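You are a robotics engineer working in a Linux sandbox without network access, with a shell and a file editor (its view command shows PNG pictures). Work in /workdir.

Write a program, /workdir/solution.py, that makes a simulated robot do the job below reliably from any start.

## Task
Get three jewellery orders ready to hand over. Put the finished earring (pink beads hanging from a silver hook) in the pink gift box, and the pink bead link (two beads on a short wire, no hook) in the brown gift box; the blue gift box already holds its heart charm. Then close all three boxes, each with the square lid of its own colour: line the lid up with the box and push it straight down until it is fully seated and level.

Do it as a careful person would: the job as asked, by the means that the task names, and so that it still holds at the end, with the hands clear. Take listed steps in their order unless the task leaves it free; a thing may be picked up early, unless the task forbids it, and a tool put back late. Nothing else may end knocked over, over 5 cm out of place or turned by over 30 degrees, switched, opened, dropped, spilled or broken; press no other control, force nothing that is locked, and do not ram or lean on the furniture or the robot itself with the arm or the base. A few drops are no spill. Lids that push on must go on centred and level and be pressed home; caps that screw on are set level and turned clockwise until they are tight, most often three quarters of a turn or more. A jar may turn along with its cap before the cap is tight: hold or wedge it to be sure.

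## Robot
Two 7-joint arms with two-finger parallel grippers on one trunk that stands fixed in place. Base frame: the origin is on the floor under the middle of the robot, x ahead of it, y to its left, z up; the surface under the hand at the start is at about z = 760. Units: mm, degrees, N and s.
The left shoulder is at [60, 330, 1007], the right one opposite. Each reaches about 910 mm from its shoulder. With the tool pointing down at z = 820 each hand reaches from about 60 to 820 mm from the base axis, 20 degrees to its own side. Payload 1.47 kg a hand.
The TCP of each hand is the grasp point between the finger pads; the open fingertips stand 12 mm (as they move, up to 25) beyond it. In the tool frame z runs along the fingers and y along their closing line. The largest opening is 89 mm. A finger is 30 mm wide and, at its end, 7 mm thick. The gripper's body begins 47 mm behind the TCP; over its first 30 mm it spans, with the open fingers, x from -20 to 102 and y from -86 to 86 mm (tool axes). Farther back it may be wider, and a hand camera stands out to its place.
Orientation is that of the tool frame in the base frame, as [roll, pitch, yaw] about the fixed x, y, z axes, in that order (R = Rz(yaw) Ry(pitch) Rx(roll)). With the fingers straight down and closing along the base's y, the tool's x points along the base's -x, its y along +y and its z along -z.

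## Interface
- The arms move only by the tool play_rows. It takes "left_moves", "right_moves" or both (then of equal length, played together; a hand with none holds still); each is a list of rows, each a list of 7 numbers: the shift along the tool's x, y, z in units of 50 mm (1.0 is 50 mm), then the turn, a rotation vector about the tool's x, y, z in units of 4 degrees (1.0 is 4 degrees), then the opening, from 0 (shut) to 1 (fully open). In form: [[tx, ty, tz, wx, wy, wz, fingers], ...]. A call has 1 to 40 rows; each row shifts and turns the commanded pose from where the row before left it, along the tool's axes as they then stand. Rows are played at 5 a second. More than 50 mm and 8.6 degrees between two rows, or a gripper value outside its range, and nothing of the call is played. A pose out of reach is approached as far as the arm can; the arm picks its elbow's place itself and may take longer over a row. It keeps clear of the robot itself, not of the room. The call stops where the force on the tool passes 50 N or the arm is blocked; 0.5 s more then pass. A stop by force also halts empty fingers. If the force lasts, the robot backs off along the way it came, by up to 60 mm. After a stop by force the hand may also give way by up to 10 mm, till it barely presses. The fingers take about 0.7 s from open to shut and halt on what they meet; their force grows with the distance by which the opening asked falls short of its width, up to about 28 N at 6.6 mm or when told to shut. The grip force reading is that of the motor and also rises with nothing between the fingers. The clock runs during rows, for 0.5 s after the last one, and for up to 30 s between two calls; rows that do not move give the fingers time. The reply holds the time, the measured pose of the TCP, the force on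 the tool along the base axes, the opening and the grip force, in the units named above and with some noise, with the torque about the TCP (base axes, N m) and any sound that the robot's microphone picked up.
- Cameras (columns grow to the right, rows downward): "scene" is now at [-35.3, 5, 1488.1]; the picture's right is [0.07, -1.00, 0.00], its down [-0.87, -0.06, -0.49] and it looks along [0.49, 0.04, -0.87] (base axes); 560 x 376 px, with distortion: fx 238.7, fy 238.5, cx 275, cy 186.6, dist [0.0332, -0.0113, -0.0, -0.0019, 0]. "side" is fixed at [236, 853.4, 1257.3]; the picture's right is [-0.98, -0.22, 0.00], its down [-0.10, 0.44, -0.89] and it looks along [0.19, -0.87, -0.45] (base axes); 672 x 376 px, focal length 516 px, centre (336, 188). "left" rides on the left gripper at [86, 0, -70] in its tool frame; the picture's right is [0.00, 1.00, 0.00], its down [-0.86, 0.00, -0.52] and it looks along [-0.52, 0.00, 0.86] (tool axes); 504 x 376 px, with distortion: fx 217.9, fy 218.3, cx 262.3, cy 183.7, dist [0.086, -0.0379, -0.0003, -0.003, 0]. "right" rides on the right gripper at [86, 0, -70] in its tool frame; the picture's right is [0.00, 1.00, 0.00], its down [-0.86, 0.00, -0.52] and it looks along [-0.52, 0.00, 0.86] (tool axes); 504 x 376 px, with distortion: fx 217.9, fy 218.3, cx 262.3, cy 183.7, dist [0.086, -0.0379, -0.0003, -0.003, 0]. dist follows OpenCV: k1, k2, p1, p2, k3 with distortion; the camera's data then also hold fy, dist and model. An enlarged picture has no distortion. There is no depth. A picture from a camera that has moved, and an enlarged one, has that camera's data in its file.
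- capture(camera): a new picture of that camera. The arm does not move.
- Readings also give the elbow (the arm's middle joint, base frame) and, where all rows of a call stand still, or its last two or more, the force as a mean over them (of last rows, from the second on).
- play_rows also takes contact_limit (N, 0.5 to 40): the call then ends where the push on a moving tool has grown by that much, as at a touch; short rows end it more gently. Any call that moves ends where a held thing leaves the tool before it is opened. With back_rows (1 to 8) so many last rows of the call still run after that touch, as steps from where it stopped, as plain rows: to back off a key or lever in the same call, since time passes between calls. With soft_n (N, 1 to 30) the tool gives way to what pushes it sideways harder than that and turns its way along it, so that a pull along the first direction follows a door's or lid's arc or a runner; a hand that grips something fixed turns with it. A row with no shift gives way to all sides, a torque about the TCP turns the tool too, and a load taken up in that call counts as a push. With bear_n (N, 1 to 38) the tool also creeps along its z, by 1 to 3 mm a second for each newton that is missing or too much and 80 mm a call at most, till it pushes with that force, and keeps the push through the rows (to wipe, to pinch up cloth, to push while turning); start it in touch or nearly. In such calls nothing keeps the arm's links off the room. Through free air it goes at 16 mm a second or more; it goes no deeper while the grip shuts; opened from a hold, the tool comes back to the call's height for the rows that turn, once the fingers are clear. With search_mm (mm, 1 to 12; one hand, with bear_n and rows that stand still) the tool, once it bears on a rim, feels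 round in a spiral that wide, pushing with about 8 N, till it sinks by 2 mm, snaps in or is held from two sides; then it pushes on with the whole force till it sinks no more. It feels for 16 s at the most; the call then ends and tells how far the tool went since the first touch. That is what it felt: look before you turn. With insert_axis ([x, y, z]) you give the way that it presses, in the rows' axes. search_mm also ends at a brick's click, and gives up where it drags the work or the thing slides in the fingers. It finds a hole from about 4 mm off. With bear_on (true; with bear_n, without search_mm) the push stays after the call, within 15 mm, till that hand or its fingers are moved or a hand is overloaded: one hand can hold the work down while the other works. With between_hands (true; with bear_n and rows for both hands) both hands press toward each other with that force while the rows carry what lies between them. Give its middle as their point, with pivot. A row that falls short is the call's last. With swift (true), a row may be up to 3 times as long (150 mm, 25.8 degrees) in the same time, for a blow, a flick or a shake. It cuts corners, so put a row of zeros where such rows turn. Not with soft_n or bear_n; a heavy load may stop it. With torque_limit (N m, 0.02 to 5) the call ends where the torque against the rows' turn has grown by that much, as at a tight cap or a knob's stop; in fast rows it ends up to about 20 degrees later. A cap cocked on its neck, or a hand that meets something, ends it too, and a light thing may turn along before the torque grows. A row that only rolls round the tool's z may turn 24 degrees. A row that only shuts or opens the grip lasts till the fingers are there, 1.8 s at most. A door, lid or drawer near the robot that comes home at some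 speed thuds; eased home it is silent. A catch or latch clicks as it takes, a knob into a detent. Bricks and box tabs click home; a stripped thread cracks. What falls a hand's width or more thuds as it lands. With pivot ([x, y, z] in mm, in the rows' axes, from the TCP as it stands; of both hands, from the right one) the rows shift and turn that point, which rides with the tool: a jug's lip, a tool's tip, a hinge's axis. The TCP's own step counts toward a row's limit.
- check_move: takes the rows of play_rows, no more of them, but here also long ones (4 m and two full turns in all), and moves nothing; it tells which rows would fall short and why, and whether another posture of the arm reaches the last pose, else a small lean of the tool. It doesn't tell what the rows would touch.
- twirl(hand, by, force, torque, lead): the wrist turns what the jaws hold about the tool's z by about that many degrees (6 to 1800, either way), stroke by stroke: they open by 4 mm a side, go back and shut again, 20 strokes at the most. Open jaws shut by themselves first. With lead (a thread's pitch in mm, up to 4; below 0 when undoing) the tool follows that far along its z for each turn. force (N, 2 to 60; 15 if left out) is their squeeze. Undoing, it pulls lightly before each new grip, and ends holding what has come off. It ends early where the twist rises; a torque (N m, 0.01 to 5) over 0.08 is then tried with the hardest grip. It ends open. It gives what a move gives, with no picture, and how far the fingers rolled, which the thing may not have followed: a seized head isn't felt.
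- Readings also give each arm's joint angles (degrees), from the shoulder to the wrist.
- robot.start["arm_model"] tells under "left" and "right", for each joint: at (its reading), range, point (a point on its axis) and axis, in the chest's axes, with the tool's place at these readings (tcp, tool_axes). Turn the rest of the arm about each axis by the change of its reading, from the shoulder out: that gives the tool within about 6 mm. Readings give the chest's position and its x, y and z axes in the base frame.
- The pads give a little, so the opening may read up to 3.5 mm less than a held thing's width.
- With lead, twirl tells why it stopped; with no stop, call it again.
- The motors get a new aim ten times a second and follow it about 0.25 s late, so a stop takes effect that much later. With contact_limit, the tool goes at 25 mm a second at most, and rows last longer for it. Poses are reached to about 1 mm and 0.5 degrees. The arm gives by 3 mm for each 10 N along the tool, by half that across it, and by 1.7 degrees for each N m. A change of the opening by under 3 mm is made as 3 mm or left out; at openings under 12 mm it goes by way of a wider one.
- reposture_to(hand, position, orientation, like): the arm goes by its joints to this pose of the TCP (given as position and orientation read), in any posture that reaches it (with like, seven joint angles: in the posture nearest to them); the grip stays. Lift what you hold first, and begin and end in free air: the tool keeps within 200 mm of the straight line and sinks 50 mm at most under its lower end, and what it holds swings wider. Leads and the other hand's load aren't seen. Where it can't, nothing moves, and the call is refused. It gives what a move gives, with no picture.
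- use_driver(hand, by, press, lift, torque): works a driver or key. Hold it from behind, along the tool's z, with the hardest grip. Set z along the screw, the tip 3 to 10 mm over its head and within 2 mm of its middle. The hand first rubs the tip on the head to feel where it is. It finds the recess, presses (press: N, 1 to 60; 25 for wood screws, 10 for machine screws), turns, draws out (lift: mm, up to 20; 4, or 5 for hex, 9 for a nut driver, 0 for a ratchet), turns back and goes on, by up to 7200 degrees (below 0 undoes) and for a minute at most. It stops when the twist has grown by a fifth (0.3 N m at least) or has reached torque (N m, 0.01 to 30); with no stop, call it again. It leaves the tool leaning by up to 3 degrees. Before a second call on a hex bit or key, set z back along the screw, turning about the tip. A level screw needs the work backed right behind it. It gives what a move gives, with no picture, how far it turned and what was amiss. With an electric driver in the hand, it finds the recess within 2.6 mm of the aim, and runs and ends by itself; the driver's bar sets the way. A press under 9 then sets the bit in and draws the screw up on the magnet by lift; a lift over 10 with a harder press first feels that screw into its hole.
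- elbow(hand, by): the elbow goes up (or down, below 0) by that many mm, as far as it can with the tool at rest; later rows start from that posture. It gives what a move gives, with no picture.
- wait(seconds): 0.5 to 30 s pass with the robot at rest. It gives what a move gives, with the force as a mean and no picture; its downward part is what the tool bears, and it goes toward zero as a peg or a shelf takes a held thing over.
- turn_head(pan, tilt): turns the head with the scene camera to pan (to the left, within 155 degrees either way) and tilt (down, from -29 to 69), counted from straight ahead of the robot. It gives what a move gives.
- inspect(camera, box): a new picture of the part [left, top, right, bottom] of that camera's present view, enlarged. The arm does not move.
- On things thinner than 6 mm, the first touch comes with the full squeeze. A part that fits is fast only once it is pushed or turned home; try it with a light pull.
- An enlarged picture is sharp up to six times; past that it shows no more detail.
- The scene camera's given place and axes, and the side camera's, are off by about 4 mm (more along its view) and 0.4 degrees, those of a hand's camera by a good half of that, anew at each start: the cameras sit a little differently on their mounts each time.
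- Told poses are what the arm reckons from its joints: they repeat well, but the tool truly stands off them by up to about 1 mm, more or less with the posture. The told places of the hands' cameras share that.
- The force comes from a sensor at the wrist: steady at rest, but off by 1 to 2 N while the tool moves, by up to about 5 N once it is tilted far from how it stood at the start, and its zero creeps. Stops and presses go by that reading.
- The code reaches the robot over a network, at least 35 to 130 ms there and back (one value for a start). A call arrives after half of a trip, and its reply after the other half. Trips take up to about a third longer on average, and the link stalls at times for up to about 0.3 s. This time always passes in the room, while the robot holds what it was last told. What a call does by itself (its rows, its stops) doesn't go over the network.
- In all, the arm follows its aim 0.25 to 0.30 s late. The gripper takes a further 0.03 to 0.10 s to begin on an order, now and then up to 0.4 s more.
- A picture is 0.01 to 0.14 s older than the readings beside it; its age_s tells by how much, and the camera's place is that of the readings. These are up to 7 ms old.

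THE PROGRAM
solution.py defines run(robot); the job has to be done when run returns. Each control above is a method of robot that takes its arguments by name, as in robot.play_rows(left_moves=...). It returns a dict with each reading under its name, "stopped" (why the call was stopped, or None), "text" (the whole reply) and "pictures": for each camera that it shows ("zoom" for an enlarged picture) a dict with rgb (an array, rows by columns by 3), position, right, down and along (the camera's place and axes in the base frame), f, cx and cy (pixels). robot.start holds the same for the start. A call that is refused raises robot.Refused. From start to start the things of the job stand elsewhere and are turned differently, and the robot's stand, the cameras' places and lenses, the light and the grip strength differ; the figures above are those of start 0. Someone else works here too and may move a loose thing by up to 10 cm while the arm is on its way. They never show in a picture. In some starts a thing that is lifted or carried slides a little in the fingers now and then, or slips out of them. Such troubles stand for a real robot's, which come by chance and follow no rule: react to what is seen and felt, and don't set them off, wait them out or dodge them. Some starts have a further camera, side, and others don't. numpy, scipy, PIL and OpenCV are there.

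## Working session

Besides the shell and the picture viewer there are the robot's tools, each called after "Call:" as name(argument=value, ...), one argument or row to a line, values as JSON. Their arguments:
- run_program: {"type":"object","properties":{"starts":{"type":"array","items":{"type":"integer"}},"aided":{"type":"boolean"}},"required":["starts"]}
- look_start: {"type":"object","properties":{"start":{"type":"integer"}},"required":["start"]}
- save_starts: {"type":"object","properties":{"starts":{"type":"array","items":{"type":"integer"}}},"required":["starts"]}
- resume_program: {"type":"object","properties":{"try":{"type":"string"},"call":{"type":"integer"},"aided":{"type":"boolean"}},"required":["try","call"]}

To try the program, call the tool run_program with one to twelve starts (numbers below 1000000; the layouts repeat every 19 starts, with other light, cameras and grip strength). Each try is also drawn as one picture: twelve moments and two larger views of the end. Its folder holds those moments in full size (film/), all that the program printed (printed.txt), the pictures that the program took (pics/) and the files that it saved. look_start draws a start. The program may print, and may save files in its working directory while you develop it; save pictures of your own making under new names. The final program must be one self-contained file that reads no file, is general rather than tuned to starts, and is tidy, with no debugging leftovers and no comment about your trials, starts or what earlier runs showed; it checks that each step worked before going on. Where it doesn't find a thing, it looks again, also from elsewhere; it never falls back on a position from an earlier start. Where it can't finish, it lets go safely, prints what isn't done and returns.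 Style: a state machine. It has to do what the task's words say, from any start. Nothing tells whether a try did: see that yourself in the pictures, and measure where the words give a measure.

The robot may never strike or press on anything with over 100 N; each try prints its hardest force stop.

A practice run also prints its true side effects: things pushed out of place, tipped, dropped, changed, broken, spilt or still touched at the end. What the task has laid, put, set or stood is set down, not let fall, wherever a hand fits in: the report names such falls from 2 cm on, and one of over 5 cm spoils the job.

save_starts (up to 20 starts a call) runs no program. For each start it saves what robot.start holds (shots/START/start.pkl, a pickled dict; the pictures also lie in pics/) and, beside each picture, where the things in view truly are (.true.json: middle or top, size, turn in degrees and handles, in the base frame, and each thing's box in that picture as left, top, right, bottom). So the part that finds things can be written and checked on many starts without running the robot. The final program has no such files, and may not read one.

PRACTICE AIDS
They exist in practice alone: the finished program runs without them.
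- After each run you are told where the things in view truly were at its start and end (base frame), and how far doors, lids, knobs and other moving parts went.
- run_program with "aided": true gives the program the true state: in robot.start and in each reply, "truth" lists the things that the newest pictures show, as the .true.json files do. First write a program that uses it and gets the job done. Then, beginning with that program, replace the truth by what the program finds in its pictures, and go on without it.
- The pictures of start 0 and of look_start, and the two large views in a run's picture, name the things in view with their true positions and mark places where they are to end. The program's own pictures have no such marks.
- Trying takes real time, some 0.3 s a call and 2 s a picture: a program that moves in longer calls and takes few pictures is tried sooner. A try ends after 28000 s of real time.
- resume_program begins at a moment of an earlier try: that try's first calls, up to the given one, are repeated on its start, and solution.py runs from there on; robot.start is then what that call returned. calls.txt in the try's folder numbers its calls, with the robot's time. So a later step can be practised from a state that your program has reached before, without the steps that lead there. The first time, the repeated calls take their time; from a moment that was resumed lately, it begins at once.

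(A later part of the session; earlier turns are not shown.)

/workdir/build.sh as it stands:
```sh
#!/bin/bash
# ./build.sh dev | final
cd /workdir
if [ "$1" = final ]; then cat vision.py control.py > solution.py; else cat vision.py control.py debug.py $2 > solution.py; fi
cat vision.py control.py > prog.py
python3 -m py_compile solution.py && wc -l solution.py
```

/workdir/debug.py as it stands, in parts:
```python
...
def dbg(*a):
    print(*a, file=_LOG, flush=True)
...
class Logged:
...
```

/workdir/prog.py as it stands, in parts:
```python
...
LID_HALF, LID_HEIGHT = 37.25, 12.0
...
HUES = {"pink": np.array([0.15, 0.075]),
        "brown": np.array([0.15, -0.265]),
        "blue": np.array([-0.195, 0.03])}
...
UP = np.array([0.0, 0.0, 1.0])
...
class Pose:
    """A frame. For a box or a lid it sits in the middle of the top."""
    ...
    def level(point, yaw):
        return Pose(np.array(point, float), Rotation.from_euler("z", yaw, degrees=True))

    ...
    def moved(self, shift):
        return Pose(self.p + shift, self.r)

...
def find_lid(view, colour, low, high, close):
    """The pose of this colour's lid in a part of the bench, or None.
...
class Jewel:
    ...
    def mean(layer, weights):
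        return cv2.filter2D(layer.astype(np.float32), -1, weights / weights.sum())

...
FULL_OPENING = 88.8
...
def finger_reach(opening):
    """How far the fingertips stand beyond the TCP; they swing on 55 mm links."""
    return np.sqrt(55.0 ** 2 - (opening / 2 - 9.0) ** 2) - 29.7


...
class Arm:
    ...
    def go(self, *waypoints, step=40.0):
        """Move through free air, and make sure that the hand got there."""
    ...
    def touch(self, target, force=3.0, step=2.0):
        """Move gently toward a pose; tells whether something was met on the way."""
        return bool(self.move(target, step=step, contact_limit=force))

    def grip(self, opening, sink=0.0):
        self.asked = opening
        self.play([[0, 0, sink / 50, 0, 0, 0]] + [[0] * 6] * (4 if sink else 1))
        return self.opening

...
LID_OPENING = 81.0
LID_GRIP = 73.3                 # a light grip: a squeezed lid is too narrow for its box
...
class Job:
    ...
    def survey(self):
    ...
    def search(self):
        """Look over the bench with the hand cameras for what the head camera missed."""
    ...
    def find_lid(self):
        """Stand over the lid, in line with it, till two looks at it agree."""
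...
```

```bash
cd /workdir && cat > t37.py <<'EOF'
import re,glob,collections
rows=[]
for d in sorted(glob.glob('runs/02[2348]_start*')+glob.glob('runs/03[23]_start*')):
    L=open(d+'/log.txt').read().split('\n')
    for i,l in enumerate(L):
        if l.startswith('== pick_lid'):
            j=i+1; pl=[]
            while j<len(L) and not L[j].startswith('=='):
                if ' play ' in L[j]: pl.append(L[j])
                j+=1
            if len(pl)<5: continue
            g,prev,lift=pl[-2],pl[-3],pl[-1]
            t=float(g.split()[0])-float(prev.split()[0])
            op=lambda s: re.search(r'op=([\d.]+)/([\d.]+)',s).groups()
            k=j; c=0; ops=[]
            while k<len(L) and not L[k].startswith(('== press_lid','== recover')):
                c+='caught' in L[k]
                if ' play ' in L[k] and float(op(L[k])[0])<76: ops.append(tuple(map(float,op(L[k]))))
                k+=1
            import numpy as np
            m=np.median(ops,0) if ops else (0,0)
            rows.append((d[5:],l[12:],round(t,1),op(prev)[0],op(g),op(lift),tuple(np.round(m,1)),'left' in g,c))
print(len(rows))
print(collections.Counter(r[2] for r in rows))
for r in rows:
    if r[7] or r[2]>1.45 or r[6][0]<73.5 or r[8]>1: print(*r)
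print(collections.Counter((r[6][0], r[8]>0) for r in rows))
EOF
python3 t37.py | sed 's/np.float64//g'
```

```text
200
Counter({1.2: 130, 1.3: 43, 1.1: 7, 1.7: 7, 1.6: 4, 1.4: 4, 1.8: 2, 2.0: 1, 1.0: 1, 1.9: 1})
022_start10 ['blue'] 1.3 80.7 ('74.1', '2.7') ('74.1', '3.1') ((74.1), (2.8)) False 2
022_start17 ['blue'] 1.6 80.9 ('73.7', '0.3') ('73.7', '1.1') ((73.7), (0.9)) True 0
022_start2 ['pink'] 2.0 80.8 ('74.4', '1.4') ('74.4', '1.1') ((74.4), (1.1)) False 0
022_start6 ['pink'] 1.6 80.7 ('74.1', '1.2') ('74.1', '1.8') ((74.1), (1.7)) True 0
023_start27 ['pink'] 1.8 80.7 ('73.5', '0.6') ('74.1', '0.9') ((74.1), (1.1)) True 0
023_start38 ['brown'] 1.8 81.7 ('74.3', '1.9') ('74.3', '2.0') ((74.3), (2.0)) True 0
024_start36 ['pink'] 1.7 80.9 ('73.6', '0.1') ('73.6', '1.0') ((73.6), (0.9)) True 0
024_start53 ['blue'] 1.7 80.8 ('74.0', '0.1') ('74.0', '0.1') ((74.0), (0.6)) True 0
028_start100 ['pink'] 1.7 80.7 ('74.0', '1.1') ('74.0', '1.7') ((74.0), (1.9)) True 0
028_start100 ['brown'] 1.6 80.7 ('74.0', '1.9') ('74.0', '1.8') ((74.0), (2.2)) True 0
028_start107 ['brown'] 1.7 80.7 ('74.5', '1.3') ('74.5', '2.4') ((74.5), (1.6)) True 0
028_start108 ['pink'] 1.3 80.7 ('74.3', '1.1') ('74.3', '1.7') ((74.3), (1.4)) False 2
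028_start109 ['blue'] 1.7 80.6 ('74.2', '2.7') ('74.2', '2.1') ((74.2), (2.3)) False 1
032_start117 ['brown'] 1.7 80.9 ('73.9', '0.6') ('73.9', '0.8') ((73.9), (1.2)) True 0
033_start124 ['brown'] 1.6 80.8 ('72.8', '0.0') ('73.2', '0.7') ((73.2), (0.4)) True 4
033_start124 ['brown'] 1.2 80.8 ('73.2', '0.4') ('73.2', '0.4') ((73.2), (0.6)) False 4
033_start125 ['blue'] 1.9 80.7 ('74.1', '2.6') ('74.1', '2.5') ((74.1), (2.6)) False 0
033_start133 ['blue'] 1.7 80.8 ('74.4', '1.5') ('74.0', '1.7') ((74.0), (1.8)) True 0
Counter({((74.1), False): 34, ((74.0), False): 32, ((74.5), False): 29, ((74.4), False): 27, ((73.9), False): 24, ((74.2), False): 17, ((74.3), False): 11, ((73.8), False): 10, ((74.1), True): 4, ((74.5), True): 2, ((74.2), True): 2, ((74.0), True): 2, ((73.2), True): 2, ((73.7), False): 1, ((73.9), True): 1, ((73.6), False): 1, ((74.3), True): 1})
```

```bash
cd /workdir && cat > exp11.py <<'EOF'

def run(robot):
    job = Job(Logged(robot)); job.todo = list(HUES)
    job.survey()
    for colour in HUES:
        job.todo = [colour]
        try:
            job.find_lid()
        except Exception as e:
            continue
        arm = job.arm
        down = Pose.level(job.lid.p, job.lid.yaw) * Pose.level((finger_reach(2 * LID_HALF) + 2.5 - LID_HEIGHT) * UP, 0)
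        arm.grip(LID_OPENING); arm.go(down.moved(35 * UP)); arm.touch(down, step=3)
        def rows(*spec):
            arm.reading = job.robot.play_rows(**{arm.name + "_moves": [[0, 0, dz / 50, 0, 0, 0, w / FULL_OPENING] for dz, w in spec]})
            arm.asked = spec[-1][1]
        ask = LID_GRIP
        for k in range(125):
            mode = "ABCDE"[k % 5]
            if mode == "B": rows((0, ask + 3.4), (0, ask + 3.4))
            t = arm.reading["clock"]
            if mode in "AB": rows((0, ask), (0, ask))
            if mode == "C": rows((0.1, ask), (-0.1, ask), (0.1, ask), (-0.1, ask), (0.1, ask), (-0.1, ask))
            if mode == "D": rows(*[(0.1 * (-1) ** i, w) for i, w in enumerate(np.r_[np.linspace(81, ask, 7)[1:], ask, ask])])
            if mode == "E": rows((0, ask))
            r = arm.reading; dt = r["clock"] - t; left = bool(r["stopped"]); w0, g0 = arm.opening, r[arm.name + "_grasp_force"]
            arm.reading = r = job.robot.wait(seconds=0.5)
            dbg("RES", colour, mode, "%.1f %.1f" % (ask, dt), int(left), w0, g0, arm.opening, r[arm.name + "_grasp_force"])
            if mode == "A" and r[arm.name + "_grasp_force"] < 1.2 and not left: ask -= 0.3
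            arm.grip(LID_OPENING)
        arm.go(down.moved(60 * UP)); arm.asked = FULL_OPENING
EOF
./build.sh dev exp11.py
```

```text
1472 solution.py
```

Call:
run_program(
  starts=[124,117,100],
)

```text
start 124: the program ran to its end; ended at 1607 s after 1239 calls; force stops 0; side effects: none; picture: runs/034_start124/film.png
truly, at the start (base frame, mm): gift box middle [484.0, -112.0, 773.0], turned -79.0 degrees; gift box middle [376.0, 160.0, 773.0], turned -160.0 degrees; gift box lid middle [521.0, -258.0, 766.0], turned 85.0 degrees; gift box lid middle [446.0, 44.0, 766.0], turned -121.0 degrees; gift box lid middle [362.0, 341.0, 766.0], turned 118.0 degrees; gift box middle [480.0, 160.0, 773.0], turned -90.0 degrees; heart charm middle [489.0, 160.0, 762.0], turned -90.0 degrees; sorting dish middle [650.0, -150.0, 772.0], turned -90.0 degrees; round-nose pliers handle middle [582.0, -5.0, 766.0], turned to -0.0 degrees (shut 0.0, open 15.0); round-nose pliers middle [607.0, -2.0, 766.0], turned -90.0 degrees; steel bangle middle [700.0, -235.0, 762.0], turned -90.0 degrees; brass bangle middle [670.0, -320.0, 762.0], turned -90.0 degrees; sponge middle [630.0, -430.0, 776.0]; sorting dish middle [630.0, 430.0, 772.0], turned -90.0 degrees
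truly, at the end (base frame, mm): gift box middle [484.0, -112.0, 773.0], turned -79.0 degrees; gift box middle [376.0, 160.0, 773.0], turned -160.0 degrees; gift box lid middle [506.0, -205.0, 766.0], turned 89.0 degrees; gift box lid middle [447.0, 45.0, 766.0], turned -120.0 degrees; gift box lid middle [363.0, 341.0, 766.0], turned 118.0 degrees; gift box middle [480.0, 160.0, 773.0], turned -90.0 degrees; heart charm middle [489.0, 160.0, 762.0], turned -90.0 degrees; sorting dish middle [630.0, 430.0, 772.0], turned -90.0 degrees; sorting dish middle [710.0, 520.0, 772.0], turned -90.0 degrees; bead drop middle [537.0, -359.0, 763.0], turned to -60.6 degrees (shut -125.0, open 125.0); round-nose pliers handle middle [582.0, -5.0, 766.0], turned to -0.0 degrees (shut 0.0, open 15.0); round-nose pliers middle [607.0, -2.0, 766.0], turned -90.0 degrees; sponge middle [630.0, -430.0, 776.0]; water jug middle [680.0, -575.0, 832.0], turned -70.0 degrees
truly, parts that move: round-nose pliers handle turns from 0 (shut) to 15 (open) degrees: -0 at the start, -0 to -0 on the way, -0 at the end; kitchen scale tare button slides from 0 (shut) to 2 (open) mm: -0 at the start, -0 to -0 on the way, -0 at the end; bead drop turns from -125 (shut) to 125 (open) degrees: -60.6 at the start, -60.6 to -60.6 on the way, -60.6 at the end; cleaner time key slides from 0 (shut) to 2 (open) mm: -0 at the start, -0 to -0 on the way, -0 at the end; flat-nose pliers handle turns from 0 (shut) to 24 (open) degrees: -0 at the start, -0 to -0 on the way, -0 at the end

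start 117: the program ran to its end; ended at 1568 s after 1239 calls; force stops 0; side effects: none; picture: runs/034_start117/film.png
truly, at the start (base frame, mm): bead link middle [613.0, 21.0, 763.0], turned -15.0 degrees; gift box middle [449.0, -136.0, 773.0], turned 149.0 degrees; bead earring middle [526.0, -240.0, 761.0], turned 7.0 degrees; gift box middle [475.0, 103.0, 773.0], turned -79.0 degrees; gift box lid middle [583.0, -110.0, 766.0], turned 144.0 degrees; gift box lid middle [448.0, -347.0, 766.0], turned -82.0 degrees; gift box lid middle [601.0, 492.0, 766.0], turned -147.0 degrees; gift box middle [580.0, 160.0, 773.0], turned -90.0 degrees; bead drop middle [531.0, -256.0, 763.0], turned to -60.6 degrees (shut -125.0, open 125.0); sponge middle [730.0, -430.0, 776.0]; brass bangle middle [770.0, -320.0, 762.0], turned -90.0 degrees; sorting dish middle [750.0, -150.0, 772.0], turned -90.0 degrees; steel bangle middle [800.0, -235.0, 762.0], turned -90.0 degrees; water jug middle [780.0, -575.0, 832.0], turned -70.0 degrees; heart charm middle [589.0, 160.0, 762.0], turned -90.0 degrees; round-nose pliers handle middle [682.0, -5.0, 766.0], turned to -0.0 degrees (shut 0.0, open 15.0)
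truly, at the end (base frame, mm): gift box middle [449.0, -136.0, 773.0], turned 149.0 degrees; bead earring middle [526.0, -240.0, 761.0], turned 7.0 degrees; gift box middle [475.0, 103.0, 773.0], turned -79.0 degrees; gift box lid middle [582.0, -109.0, 766.0], turned 144.0 degrees; gift box lid middle [449.0, -347.0, 766.0], turned -82.0 degrees; gift box lid middle [601.0, 491.0, 766.0], turned -147.0 degrees; gift box middle [580.0, 160.0, 773.0], turned -90.0 degrees; sorting dish middle [730.0, 430.0, 772.0], turned -90.0 degrees; kitchen scale tare button middle [674.0, 665.0, 779.0], slid to -0.0 (shut 0.0, open 2.0); sorting dish middle [810.0, 520.0, 772.0], turned -90.0 degrees; kitchen scale middle [760.0, 720.0, 769.0], turned -90.0 degrees; teardrop pendant mould middle [900.0, 630.0, 764.0], turned -90.0 degrees; heart charm middle [589.0, 160.0, 762.0], turned -90.0 degrees; bead tub middle [985.0, 400.0, 780.0], turned -90.0 degrees; bead spoon middle [1000.0, 495.0, 767.0], turned -2.0 degrees; bead tub lid middle [951.0, 242.0, 764.0], turned -90.0 degrees
truly, parts that move: bead drop turns from -125 (shut) to 125 (open) degrees: -60.6 at the start, -60.6 to -60.6 on the way, -60.6 at the end; round-nose pliers handle turns from 0 (shut) to 15 (open) degrees: -0 at the start, -0 to -0 on the way, -0 at the end; cleaner time key slides from 0 (shut) to 2 (open) mm: -0 at the start, -0 to -0 on the way, -0 at the end; top drawer unit drawer slides from 0 (shut) to 455 (open) mm: 0 at the start, 0 to 0 on the way, 0 at the end; kitchen scale tare button slides from 0 (shut) to 2 (open) mm: -0 at the start, -0 to -0 on the way, -0 at the end

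start 100: the program ran to its end; ended at 1593 s after 1244 calls; force stops 0; side effects: none; picture: runs/034_start100/film.png
truly, at the start (base frame, mm): bead link middle [527.0, 206.0, 763.0], turned 67.0 degrees; gift box middle [342.0, 95.0, 773.0], turned -124.0 degrees; gift box middle [458.0, -1.0, 773.0], turned 100.0 degrees; gift box lid middle [485.0, -352.0, 766.0], turned 143.0 degrees; gift box lid middle [337.0, -167.0, 766.0], turned 28.0 degrees; gift box lid middle [377.0, 266.0, 766.0], turned -5.0 degrees; gift box middle [480.0, 110.0, 773.0], turned -90.0 degrees; heart charm middle [489.0, 110.0, 762.0], turned -90.0 degrees; round-nose pliers handle middle [582.0, -55.0, 766.0], turned to -0.0 degrees (shut 0.0, open 15.0); round-nose pliers middle [607.0, -52.0, 766.0], turned -90.0 degrees; sorting dish middle [630.0, 380.0, 772.0], turned -90.0 degrees; sorting dish middle [650.0, -200.0, 772.0], turned -90.0 degrees; flat-nose pliers handle middle [784.0, 25.0, 764.0], turned to -0.0 degrees (shut 0.0, open 24.0)
truly, at the end (base frame, mm): bead link middle [527.0, 206.0, 763.0], turned 67.0 degrees; gift box middle [342.0, 95.0, 773.0], turned -124.0 degrees; gift box middle [458.0, -1.0, 773.0], turned 100.0 degrees; gift box lid middle [486.0, -353.0, 766.0], turned 143.0 degrees; gift box lid middle [338.0, -166.0, 766.0], turned 28.0 degrees; gift box lid middle [376.0, 266.0, 766.0], turned -5.0 degrees; gift box middle [480.0, 110.0, 773.0], turned -90.0 degrees; heart charm middle [489.0, 110.0, 762.0], turned -90.0 degrees; sorting dish middle [630.0, 380.0, 772.0], turned -90.0 degrees; round-nose pliers handle middle [582.0, -55.0, 766.0], turned to -0.0 degrees (shut 0.0, open 15.0); sorting dish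 middle [710.0, 470.0, 772.0], turned -90.0 degrees; round-nose pliers middle [607.0, -52.0, 766.0], turned -90.0 degrees; sponge middle [630.0, -480.0, 776.0]
truly, parts that move: round-nose pliers handle turns from 0 (shut) to 15 (open) degrees: -0 at the start, -0 to -0 on the way, -0 at the end; flat-nose pliers handle turns from 0 (shut) to 24 (open) degrees: -0 at the start, -0 to -0 on the way, -0 at the end; kitchen scale tare button slides from 0 (shut) to 2 (open) mm: -0 at the start, -0 to -0 on the way, -0 at the end; cleaner time key slides from 0 (shut) to 2 (open) mm: -0 at the start, -0 to -0 on the way, -0 at the end
```

```bash
cd /workdir; cat > t38.py <<'EOF'
import glob,collections,sys,numpy as np
run=sys.argv[1]
st=collections.defaultdict(list)
for d in sorted(glob.glob(f'runs/{run}_start*')):
    R=[l.split()[1:] for l in open(d+'/log.txt') if l.startswith('RES')]
    R=[(r[0],r[1],*map(float,r[2:])) for r in R]
    for i,r in enumerate(R):
        st[r[1]].append(r[2:])
        w=lambda q:q[7]+0*q[8]
        prev=[q for q in R[max(0,i-5):i] if q[0]==r[0]]; nxt=[q for q in R[i+1:i+6] if q[0]==r[0]]
        if r[4] or r[6]>5.5:
            print(d[-3:],i,*r,'| before %.2f/%.1f after %.2f/%.1f'%(np.mean([q[7] for q in prev] or [0]),np.mean([q[8] for q in prev] or [0]),np.mean([q[7] for q in nxt] or [0]),np.mean([q[8] for q in nxt] or [0])))
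for m,v in sorted(st.items()):
    v=np.array(v); print(m,len(v),'left',int(v[:,2].sum()),'slow',int((v[:,1]>np.median(v[:,1])+0.3).sum()),'dt',np.median(v[:,1]),'w-ask %.2f sd %.2f'%((v[:,5]-v[:,0]).mean(),(v[:,5]-v[:,0]).std()),'force %.2f sd %.2f max %.1f'%(v[:,6].mean(),v[:,6].std(),v[:,6].max()))
EOF
python3 t38.py 034 | cut -c1-120
```

```text
100 13 pink D 73.3 2.6 1.0 74.0 1.6 74.0 2.0 | before 74.00/3.0 after 74.10/2.4
100 26 pink B 73.3 1.0 0.0 72.4 23.7 74.0 1.8 | before 74.00/2.8 after 74.00/2.7
100 43 pink D 73.3 2.5 1.0 74.0 1.9 74.0 1.9 | before 74.10/2.4 after 74.16/2.2
100 98 pink D 73.3 2.9 1.0 74.0 1.1 74.0 1.9 | before 74.16/2.2 after 74.00/2.7
100 158 brown D 73.0 2.5 1.0 74.0 0.1 74.0 1.6 | before 74.26/1.7 after 73.98/1.6
100 164 brown E 72.7 1.7 1.0 73.7 0.8 74.0 1.6 | before 73.98/1.6 after 73.70/2.3
100 168 brown D 72.7 2.4 1.0 73.7 1.9 73.7 1.8 | before 73.92/1.7 after 73.76/2.2
100 174 brown E 72.7 1.0 0.0 72.1 23.8 73.7 1.9 | before 73.76/2.2 after 73.70/2.5
100 284 blue E 73.0 1.7 1.0 73.7 0.1 73.7 0.5 | before 74.10/2.2 after 73.40/1.3
117 18 pink D 73.3 2.5 1.0 73.6 0.5 73.6 0.9 | before 73.90/3.0 after 73.84/0.8
117 101 pink B 72.4 1.6 1.0 73.1 0.9 73.1 1.2 | before 73.60/1.8 after 73.36/1.7
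117 133 brown D 73.3 2.5 1.0 73.9 1.2 73.9 1.8 | before 74.02/2.4 after 74.14/1.2
117 153 brown D 73.0 2.6 1.0 73.9 1.0 73.9 1.5 | before 73.90/2.8 after 73.72/2.0
117 176 brown B 72.7 1.5 1.0 73.6 0.9 73.6 1.4 | before 73.96/1.4 after 73.60/2.6
117 206 brown B 72.7 1.6 1.0 73.6 2.0 73.6 1.7 | before 73.60/3.0 after 73.60/2.7
117 214 brown E 72.7 1.7 1.0 73.6 0.9 73.6 1.4 | before 73.60/2.9 after 73.60/1.9
117 221 brown B 72.4 1.0 0.0 72.0 24.2 73.1 3.2 | before 73.60/1.6 after 73.56/2.2
117 283 blue D 73.3 2.5 1.0 73.6 0.1 73.6 0.1 | before 73.90/2.9 after 73.12/0.3
117 359 blue E 71.5 1.6 1.0 71.1 0.1 71.7 0.1 | before 72.56/2.3 after 71.70/0.2
124 23 pink D 73.3 2.5 1.0 74.1 2.2 74.1 1.6 | before 74.10/2.3 after 74.10/2.4
124 41 pink B 73.3 1.1 0.0 72.8 23.9 74.3 1.6 | before 74.10/2.9 after 74.14/2.0
124 58 pink D 73.3 2.6 1.0 74.1 1.3 74.1 2.1 | before 74.24/2.2 after 74.10/2.6
124 98 pink D 73.3 2.6 1.0 74.1 1.5 74.1 2.3 | before 74.24/2.1 after 74.24/2.0
124 153 brown D 73.3 2.6 1.0 72.8 0.1 72.8 0.2 | before 74.10/2.9 after 72.80/0.1
124 201 brown B 71.5 1.6 1.0 71.5 0.5 72.0 1.5 | before 72.80/1.4 after 72.06/0.5
124 234 brown E 70.6 1.6 1.0 70.8 0.3 70.8 1.4 | before 71.46/3.1 after 70.80/1.4
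124 277 blue C 73.3 1.6 1.0 74.1 2.9 74.1 2.7 | before 74.24/2.2 after 74.10/2.6
124 301 blue B 73.3 1.9 1.0 74.1 1.6 74.1 2.0 | before 74.10/2.8 after 74.14/2.3
124 323 blue D 73.3 2.6 1.0 74.3 0.9 74.3 1.3 | before 74.10/2.6 after 74.24/2.2
124 348 blue D 73.3 2.6 1.0 74.1 2.3 74.1 2.9 | before 74.24/2.3 after 74.24/2.1
124 358 blue D 73.3 2.5 1.0 74.3 0.8 74.1 2.0 | before 74.24/2.1 after 74.24/2.1
124 368 blue D 73.3 2.6 1.0 74.1 2.9 74.1 2.5 | before 74.24/2.2 after 74.10/2.5
A 225 left 0 slow 2 dt 1.2 w-ask 0.75 sd 0.24 force 2.23 sd 0.81 max 3.5
B 225 left 5 slow 10 dt 1.0 w-ask 0.80 sd 0.21 force 2.28 sd 0.76 max 3.4
C 225 left 1 slow 2 dt 2.0 w-ask 0.79 sd 0.21 force 2.29 sd 0.82 max 3.5
D 225 left 17 slow 20 dt 2.2 w-ask 1.01 sd 0.42 force 1.43 sd 1.19 max 4.4
E 225 left 5 slow 5 dt 1.0 w-ask 0.80 sd 0.23 force 2.02 sd 0.93 max 3.3
```

```bash
cd /workdir && cat > t39.py <<'EOF'
import re,glob,collections,numpy as np
rows=[]
for d in sorted(glob.glob('runs/02[2348]_start*')+glob.glob('runs/03[23]_start*')):
    L=open(d+'/log.txt').read().split('\n'); lid=None
    for i,l in enumerate(L):
        if l.startswith('   lid ('): lid=[float(x) for x in re.findall(r'-?[\d.]+',l)]
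        if l.startswith('== pick_lid'):
            j=i+1; pl=[]
            while j<len(L) and not L[j].startswith('=='):
                if ' play ' in L[j]: pl.append(L[j])
                j+=1
            if len(pl)<5: continue
            g,prev,lift=pl[-2],pl[-3],pl[-1]
            t=float(g.split()[0])-float(prev.split()[0])
            pos=eval(re.search(r'pos=(\[.*?\])',g).group(1)); rpy=eval(re.search(r'rpy=(\[.*?\])',g).group(1))
            a=np.radians(lid[5]); dy=-(pos[0]-lid[0])*np.sin(a)+(pos[1]-lid[1])*np.cos(a)
            op=[float(x) for x in re.search(r'op=([\d.]+)/([\d.]+)',g).groups()]
            o0=float(re.search(r'op=([\d.]+)',prev).group(1))
            rows.append((d[5:],t>1.5,abs(dy),abs(rpy[2]-lid[5]),op[0],op[1],o0,g.split()[2]))
K=np.array([r[1] for r in rows]); V=np.array([r[2:7] for r in rows])
print('kick',V[K].mean(0).round(2),'none',V[~K].mean(0).round(2))
by=collections.defaultdict(list)
for r in rows: by[r[0],r[7]].append(r)
for k,v in by.items():
    if any(r[1] for r in v): print(k,[(round(r[2],1),r[4],r[5],'K' if r[1] else '') for r in v])
print(np.percentile(V[~K][:,3],[5,25,50,75,95]), collections.Counter((r[7],r[1]) for r in rows))
EOF
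python3 t39.py | sed 's/np.float64//g'
```

```text
kick [ 0.28  0.17 73.97  1.15 80.83] none [ 0.28  0.15 74.17  1.99 80.86]
('022_start17', 'l') [((0.3), 73.7, 0.3, 'K')]
('022_start2', 'r') [((0.3), 74.4, 1.4, 'K'), ((0.1), 74.0, 2.0, '')]
('022_start6', 'l') [((0.1), 74.1, 1.2, 'K'), ((0.2), 74.1, 2.4, '')]
('023_start27', 'r') [((0.4), 73.5, 0.6, 'K'), ((0.2), 74.1, 2.6, '')]
('023_start38', 'r') [((0.2), 74.1, 1.8, ''), ((0.2), 74.3, 1.9, 'K')]
('024_start36', 'r') [((0.1), 73.6, 0.1, 'K'), ((0.1), 74.2, 1.5, '')]
('024_start53', 'l') [((0.1), 74.0, 0.1, 'K')]
('028_start100', 'r') [((0.1), 74.0, 1.1, 'K'), ((0.3), 74.0, 1.9, 'K')]
('028_start107', 'r') [((0.5), 74.0, 2.6, ''), ((0.2), 74.5, 1.3, 'K')]
('028_start109', 'l') [((0.8), 74.2, 2.7, 'K')]
('032_start117', 'r') [((0.3), 74.5, 1.1, ''), ((0.0), 73.9, 0.6, 'K')]
('033_start124', 'r') [((0.4), 74.1, 2.5, ''), ((0.1), 72.8, 0.0, 'K'), ((0.1), 73.2, 0.4, '')]
('033_start125', 'l') [((0.4), 74.1, 2.6, 'K')]
('033_start133', 'l') [((0.7), 74.4, 1.5, 'K')]
[0.9 1.4 2.1 2.6 3. ] Counter({('r', False): 113, ('l', False): 72, ('r', True): 9, ('l', True): 6})
```

```bash
cd /workdir && cat > exp12.py <<'EOF'

def run(robot):
    job = Job(Logged(robot)); job.todo = list(HUES)
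    job.survey()
    for n, colour in enumerate(HUES):
        job.todo = [colour]
        try:
            job.find_lid()
        except Exception as e:
            continue
        arm = job.arm
        down = Pose.level(job.lid.p, job.lid.yaw) * Pose.level((finger_reach(2 * LID_HALF) + 2.5 - LID_HEIGHT) * UP, 0)
        arm.grip(LID_OPENING); arm.go(down.moved(35 * UP)); arm.touch(down, step=3)
        for k in range(51):
            mode = "SOW"[(k + n) % 3]
            if mode in "SW": arm.grip(FULL_OPENING)
            else: arm.grip(77.0) if k == 0 else None
            arm.grip(LID_OPENING)
            arm.touch(down.moved(4 * UP), step=2) ; arm.touch(down, step=2)
            ask = 73.7 if mode == "W" else 73.3
            t = arm.reading["clock"]
            arm.grip(ask)
            r = arm.reading; dt = r["clock"] - t; left = bool(r["stopped"]); w0, g0 = arm.opening, r[arm.name + "_grasp_force"]
            dbg("RES", colour, mode, "%.1f %.1f" % (ask, dt), int(left), w0, g0, w0, g0)
        arm.grip(LID_OPENING)
        arm.go(down.moved(60 * UP)); arm.asked = FULL_OPENING
EOF
./build.sh dev exp12.py
```

```text
1467 solution.py
```

Call:
run_program(
  starts=[124,117,100,107,133],
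)

```text
start 124: the program ran to its end; ended at 913 s after 756 calls; force stops 0; side effects: none; picture: runs/035_start124/film.png
truly, at the start (base frame, mm): gift box middle [484.0, -112.0, 773.0], turned -79.0 degrees; gift box middle [376.0, 160.0, 773.0], turned -160.0 degrees; gift box lid middle [521.0, -258.0, 766.0], turned 85.0 degrees; gift box lid middle [446.0, 44.0, 766.0], turned -121.0 degrees; gift box lid middle [362.0, 341.0, 766.0], turned 118.0 degrees; gift box middle [480.0, 160.0, 773.0], turned -90.0 degrees; heart charm middle [489.0, 160.0, 762.0], turned -90.0 degrees; sorting dish middle [650.0, -150.0, 772.0], turned -90.0 degrees; round-nose pliers handle middle [582.0, -5.0, 766.0], turned to -0.0 degrees (shut 0.0, open 15.0); round-nose pliers middle [607.0, -2.0, 766.0], turned -90.0 degrees; steel bangle middle [700.0, -235.0, 762.0], turned -90.0 degrees; brass bangle middle [670.0, -320.0, 762.0], turned -90.0 degrees; sponge middle [630.0, -430.0, 776.0]; sorting dish middle [630.0, 430.0, 772.0], turned -90.0 degrees
truly, at the end (base frame, mm): gift box middle [484.0, -112.0, 773.0], turned -79.0 degrees; gift box middle [376.0, 160.0, 773.0], turned -160.0 degrees; gift box lid middle [521.0, -257.0, 766.0], turned 85.0 degrees; gift box lid middle [448.0, 43.0, 766.0], turned -120.0 degrees; gift box lid middle [361.0, 340.0, 766.0], turned 118.0 degrees; gift box middle [480.0, 160.0, 773.0], turned -90.0 degrees; heart charm middle [489.0, 160.0, 762.0], turned -90.0 degrees; sorting dish middle [630.0, 430.0, 772.0], turned -90.0 degrees; sorting dish middle [710.0, 520.0, 772.0], turned -90.0 degrees; bead drop middle [537.0, -359.0, 763.0], turned to -60.6 degrees (shut -125.0, open 125.0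); round-nose pliers handle middle [582.0, -5.0, 766.0], turned to -0.0 degrees (shut 0.0, open 15.0); round-nose pliers middle [607.0, -2.0, 766.0], turned -90.0 degrees; sponge middle [630.0, -430.0, 776.0]; water jug middle [680.0, -575.0, 832.0], turned -70.0 degrees
truly, parts that move: round-nose pliers handle turns from 0 (shut) to 15 (open) degrees: -0 at the start, -0 to -0 on the way, -0 at the end; kitchen scale tare button slides from 0 (shut) to 2 (open) mm: -0 at the start, -0 to -0 on the way, -0 at the end; bead drop turns from -125 (shut) to 125 (open) degrees: -60.6 at the start, -60.6 to -60.6 on the way, -60.6 at the end; cleaner time key slides from 0 (shut) to 2 (open) mm: -0 at the start, -0 to -0 on the way, -0 at the end; flat-nose pliers handle turns from 0 (shut) to 24 (open) degrees: -0 at the start, -0 to -0 on the way, -0 at the end

start 117: the program ran to its end; ended at 904 s after 757 calls; force stops 0; side effects: none; picture: runs/035_start117/film.png
truly, at the start (base frame, mm): bead link middle [613.0, 21.0, 763.0], turned -15.0 degrees; gift box middle [449.0, -136.0, 773.0], turned 149.0 degrees; bead earring middle [526.0, -240.0, 761.0], turned 7.0 degrees; gift box middle [475.0, 103.0, 773.0], turned -79.0 degrees; gift box lid middle [583.0, -110.0, 766.0], turned 144.0 degrees; gift box lid middle [448.0, -347.0, 766.0], turned -82.0 degrees; gift box lid middle [601.0, 492.0, 766.0], turned -147.0 degrees; gift box middle [580.0, 160.0, 773.0], turned -90.0 degrees; bead drop middle [531.0, -256.0, 763.0], turned to -60.6 degrees (shut -125.0, open 125.0); sponge middle [730.0, -430.0, 776.0]; brass bangle middle [770.0, -320.0, 762.0], turned -90.0 degrees; sorting dish middle [750.0, -150.0, 772.0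], turned -90.0 degrees; steel bangle middle [800.0, -235.0, 762.0], turned -90.0 degrees; water jug middle [780.0, -575.0, 832.0], turned -70.0 degrees; heart charm middle [589.0, 160.0, 762.0], turned -90.0 degrees; round-nose pliers handle middle [682.0, -5.0, 766.0], turned to -0.0 degrees (shut 0.0, open 15.0)
truly, at the end (base frame, mm): gift box middle [449.0, -136.0, 773.0], turned 149.0 degrees; gift box middle [475.0, 103.0, 773.0], turned -79.0 degrees; gift box lid middle [581.0, -109.0, 766.0], turned 144.0 degrees; gift box lid middle [448.0, -346.0, 766.0], turned -82.0 degrees; gift box lid middle [600.0, 493.0, 766.0], turned -147.0 degrees; gift box middle [580.0, 160.0, 773.0], turned -90.0 degrees; sorting dish middle [730.0, 430.0, 772.0], turned -90.0 degrees; kitchen scale tare button middle [674.0, 665.0, 779.0], slid to -0.0 (shut 0.0, open 2.0); sorting dish middle [810.0, 520.0, 772.0], turned -90.0 degrees; kitchen scale middle [760.0, 720.0, 769.0], turned -90.0 degrees; teardrop pendant mould middle [900.0, 630.0, 764.0], turned -90.0 degrees; heart charm middle [589.0, 160.0, 762.0], turned -90.0 degrees; bead tub middle [985.0, 400.0, 780.0], turned -90.0 degrees; bead spoon middle [1000.0, 495.0, 767.0], turned -2.0 degrees; bead tub lid middle [951.0, 242.0, 764.0], turned -90.0 degrees; bead drop middle [531.0, -256.0, 763.0], turned to -60.6 degrees (shut -125.0, open 125.0)
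truly, parts that move: bead drop turns from -125 (shut) to 125 (open) degrees: -60.6 at the start, -60.6 to -60.6 on the way, -60.6 at the end; round-nose pliers handle turns from 0 (shut) to 15 (open) degrees: -0 at the start, -0 to -0 on the way, -0 at the end; cleaner time key slides from 0 (shut) to 2 (open) mm: -0 at the start, -0 to -0 on the way, -0 at the end; top drawer unit drawer slides from 0 (shut) to 455 (open) mm: 0 at the start, 0 to 0 on the way, 0 at the end; kitchen scale tare button slides from 0 (shut) to 2 (open) mm: -0 at the start, -0 to -0 on the way, -0 at the end

start 100: the program ran to its end; ended at 911 s after 762 calls; force stops 0; side effects: none; picture: runs/035_start100/film.png
truly, at the start (base frame, mm): bead link middle [527.0, 206.0, 763.0], turned 67.0 degrees; gift box middle [342.0, 95.0, 773.0], turned -124.0 degrees; gift box middle [458.0, -1.0, 773.0], turned 100.0 degrees; gift box lid middle [485.0, -352.0, 766.0], turned 143.0 degrees; gift box lid middle [337.0, -167.0, 766.0], turned 28.0 degrees; gift box lid middle [377.0, 266.0, 766.0], turned -5.0 degrees; gift box middle [480.0, 110.0, 773.0], turned -90.0 degrees; heart charm middle [489.0, 110.0, 762.0], turned -90.0 degrees; round-nose pliers handle middle [582.0, -55.0, 766.0], turned to -0.0 degrees (shut 0.0, open 15.0); round-nose pliers middle [607.0, -52.0, 766.0], turned -90.0 degrees; sorting dish middle [630.0, 380.0, 772.0], turned -90.0 degrees; sorting dish middle [650.0, -200.0, 772.0], turned -90.0 degrees; flat-nose pliers handle middle [784.0, 25.0, 764.0], turned to -0.0 degrees (shut 0.0, open 24.0)
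truly, at the end (base frame, mm): bead link middle [527.0, 206.0, 763.0], turned 67.0 degrees; gift box middle [342.0, 95.0, 773.0], turned -124.0 degrees; gift box middle [458.0, -1.0, 773.0], turned 100.0 degrees; gift box lid middle [487.0, -349.0, 766.0], turned 143.0 degrees; gift box lid middle [339.0, -165.0, 766.0], turned 28.0 degrees; gift box lid middle [377.0, 264.0, 766.0], turned -4.0 degrees; gift box middle [480.0, 110.0, 773.0], turned -90.0 degrees; heart charm middle [489.0, 110.0, 762.0], turned -90.0 degrees; sorting dish middle [630.0, 380.0, 772.0], turned -90.0 degrees; round-nose pliers handle middle [582.0, -55.0, 766.0], turned to -0.0 degrees (shut 0.0, open 15.0); sorting dish middle [710.0, 470.0, 772.0], turned -90.0 degrees; round-nose pliers middle [607.0, -52.0, 766.0], turned -90.0 degrees; sponge middle [630.0, -480.0, 776.0]
truly, parts that move: round-nose pliers handle turns from 0 (shut) to 15 (open) degrees: -0 at the start, -0 to -0 on the way, -0 at the end; flat-nose pliers handle turns from 0 (shut) to 24 (open) degrees: -0 at the start, -0 to -0 on the way, -0 at the end; kitchen scale tare button slides from 0 (shut) to 2 (open) mm: -0 at the start, -0 to -0 on the way, -0 at the end; cleaner time key slides from 0 (shut) to 2 (open) mm: -0 at the start, -0 to -0 on the way, -0 at the end

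start 107: the program ran to its end; ended at 881 s after 756 calls; force stops 0; side effects: none; picture: runs/035_start107/film.png
truly, at the start (base frame, mm): gift box middle [452.0, 15.0, 773.0], turned 161.0 degrees; bead earring middle [545.0, -126.0, 761.0], turned 44.0 degrees; gift box middle [623.0, 34.0, 773.0], turned 118.0 degrees; gift box lid middle [684.0, -315.0, 766.0], turned -121.0 degrees; gift box lid middle [487.0, -287.0, 766.0], turned -166.0 degrees; gift box lid middle [542.0, 495.0, 766.0], turned -19.0 degrees; gift box middle [580.0, 160.0, 773.0], turned -90.0 degrees; heart charm middle [589.0, 160.0, 762.0], turned -90.0 degrees; bead drop middle [558.0, -136.0, 763.0], turned to -60.6 degrees (shut -125.0, open 125.0); round-nose pliers handle middle [682.0, -5.0, 766.0], turned to -0.0 degrees (shut 0.0, open 15.0); round-nose pliers middle [707.0, -2.0, 766.0], turned -90.0 degrees; sorting dish middle [730.0, 430.0, 772.0], turned -90.0 degrees; sorting dish middle [750.0, -150.0, 772.0], turned -90.0 degrees
truly, at the end (base frame, mm): gift box middle [452.0, 15.0, 773.0], turned 161.0 degrees; bead earring middle [545.0, -126.0, 761.0], turned 44.0 degrees; gift box middle [623.0, 34.0, 773.0], turned 118.0 degrees; gift box lid middle [690.0, -319.0, 766.0], turned -121.0 degrees; gift box lid middle [487.0, -287.0, 766.0], turned -166.0 degrees; gift box lid middle [541.0, 493.0, 766.0], turned -19.0 degrees; gift box middle [580.0, 160.0, 773.0], turned -90.0 degrees; sorting dish middle [730.0, 430.0, 772.0], turned -90.0 degrees; kitchen scale tare button middle [674.0, 665.0, 779.0], slid to -0.0 (shut 0.0, open 2.0); sorting dish middle [810.0, 520.0, 772.0], turned -90.0 degrees; kitchen scale middle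 [760.0, 720.0, 769.0], turned -90.0 degrees; heart charm middle [589.0, 160.0, 762.0], turned -90.0 degrees; teardrop pendant mould middle [900.0, 630.0, 764.0], turned -90.0 degrees
truly, parts that move: bead drop turns from -125 (shut) to 125 (open) degrees: -60.6 at the start, -60.6 to -60.6 on the way, -60.6 at the end; round-nose pliers handle turns from 0 (shut) to 15 (open) degrees: -0 at the start, -0 to -0 on the way, -0 at the end; cleaner time key slides from 0 (shut) to 2 (open) mm: -0 at the start, -0 to -0 on the way, -0 at the end; top drawer unit drawer slides from 0 (shut) to 455 (open) mm: 0 at the start, 0 to 0 on the way, 0 at the end; kitchen scale tare button slides from 0 (shut) to 2 (open) mm: -0 at the start, -0 to -0 on the way, -0 at the end

start 133: the program ran to its end; ended at 938 s after 756 calls; force stops 0; side effects: none; picture: runs/035_start133/film.png
truly, at the start (base frame, mm): bead link middle [557.0, 375.0, 763.0], turned -149.0 degrees; gift box middle [344.0, -22.0, 773.0], turned -69.0 degrees; gift box middle [488.0, -68.0, 773.0], turned 152.0 degrees; gift box lid middle [429.0, -323.0, 766.0], turned 112.0 degrees; gift box lid middle [345.0, -160.0, 766.0], turned 160.0 degrees; gift box lid middle [360.0, 162.0, 766.0], turned 70.0 degrees; gift box middle [480.0, 160.0, 773.0], turned -90.0 degrees; heart charm middle [489.0, 160.0, 762.0], turned -90.0 degrees; round-nose pliers handle middle [582.0, -5.0, 766.0], turned to -0.0 degrees (shut 0.0, open 15.0); round-nose pliers middle [607.0, -1.0, 766.0], turned -90.0 degrees; bead drop middle [529.0, -296.0, 763.0], turned to -60.6 degrees (shut -125.0, open 125.0); sorting dish middle [630.0, 430.0, 772.0], turned -90.0 degrees; flat-nose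 pliers handle middle [784.0, 75.0, 764.0], turned to -0.0 degrees (shut 0.0, open 24.0); sorting dish middle [650.0, -150.0, 772.0], turned -90.0 degrees; flat-nose pliers middle [789.0, 36.0, 765.0], turned -90.0 degrees
truly, at the end (base frame, mm): bead link middle [557.0, 375.0, 763.0], turned -149.0 degrees; gift box middle [344.0, -22.0, 773.0], turned -69.0 degrees; gift box middle [488.0, -68.0, 773.0], turned 152.0 degrees; gift box lid middle [429.0, -322.0, 766.0], turned 112.0 degrees; gift box lid middle [347.0, -161.0, 766.0], turned 160.0 degrees; gift box lid middle [360.0, 160.0, 766.0], turned 70.0 degrees; gift box middle [480.0, 160.0, 773.0], turned -90.0 degrees; heart charm middle [489.0, 160.0, 762.0], turned -90.0 degrees; round-nose pliers handle middle [582.0, -5.0, 766.0], turned to -0.0 degrees (shut 0.0, open 15.0); round-nose pliers middle [607.0, -1.0, 766.0], turned -90.0 degrees; sorting dish middle [630.0, 430.0, 772.0], turned -90.0 degrees; bead drop middle [529.0, -296.0, 763.0], turned to -60.6 degrees (shut -125.0, open 125.0); sorting dish middle [650.0, -150.0, 772.0], turned -90.0 degrees; flat-nose pliers handle middle [784.0, 75.0, 764.0], turned to -0.0 degrees (shut 0.0, open 24.0); sponge middle [630.0, -430.0, 776.0]; water jug middle [680.0, -575.0, 832.0], turned -70.0 degrees
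truly, parts that move: round-nose pliers handle turns from 0 (shut) to 15 (open) degrees: -0 at the start, -0 to -0 on the way, -0 at the end; bead drop turns from -125 (shut) to 125 (open) degrees: -60.6 at the start, -60.6 to -60.6 on the way, -60.6 at the end; flat-nose pliers handle turns from 0 (shut) to 24 (open) degrees: -0 at the start, -0 to -0 on the way, -0 at the end; kitchen scale tare button slides from 0 (shut) to 2 (open) mm: -0 at the start, -0 to -0 on the way, -0 at the end; cleaner time key slides from 0 (shut) to 2 (open) mm: -0 at the start, -0 to -0 on the way, -0 at the end
```

```bash
cd /workdir; python3 t38.py 035 | cut -c1-110 | awk '{ if ($2 ~ /^[0-9]+$/ && $1 ~ /^[0-9]+$/) print $1,$2,$4,$6,$8,$9,$14,$16; else print}' | paste - - | column -t -s$'\t' | tail -40; for d in runs/035_start*; do grep RES $d/log.txt | head -51 | awk '{n[$3]++; f[$3]+=$8; if(!($3 in m)||$8<m[$3])m[$3]=$8} END{for(k in n) printf "%s %.1f(min %.1f) ",k,f[k]/n[k],m[k]; print ""}'; done
```

```text
O 2.7(min 2.2) S 2.7(min 1.8) W 1.0(min 0.4) 
O 2.7(min 2.2) S 2.4(min 1.9) W 1.0(min 0.6) 
O 2.8(min 2.3) S 2.6(min 2.1) W 1.3(min 0.2) 
O 2.9(min 2.4) S 2.6(min 2.0) W 0.9(min 0.3) 
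O 2.7(min 2.2) S 2.6(min 2.1) W 1.0(min 0.5) bash: column: command not found
```

```bash
cd /workdir && python3 t38.py 035 | cut -c1-110 | awk '{ if ($2 ~ /^[0-9]+$/ && $1 ~ /^[0-9]+$/) printf "%s %s %s %s %s/%s %s>%s\n", $1,$2,$4,$6,$8,$9,$14,$16; else print}' | tail -40
```

```text
117 47 W 1.4 73.6/5.6 74.02/2.5>74.10/1.7
124 111 W 1.5 74.3/0.8 74.14/2.6>74.18/2.6
O 255 left 0 slow 1 dt 1.2 w-ask 0.71 sd 0.08 force 2.74 sd 0.31 max 3.6
S 255 left 0 slow 4 dt 1.2 w-ask 0.72 sd 0.12 force 2.64 sd 0.32 max 3.5
W 255 left 1 slow 1 dt 1.2 w-ask 0.74 sd 0.10 force 1.01 sd 0.43 max 5.6
```

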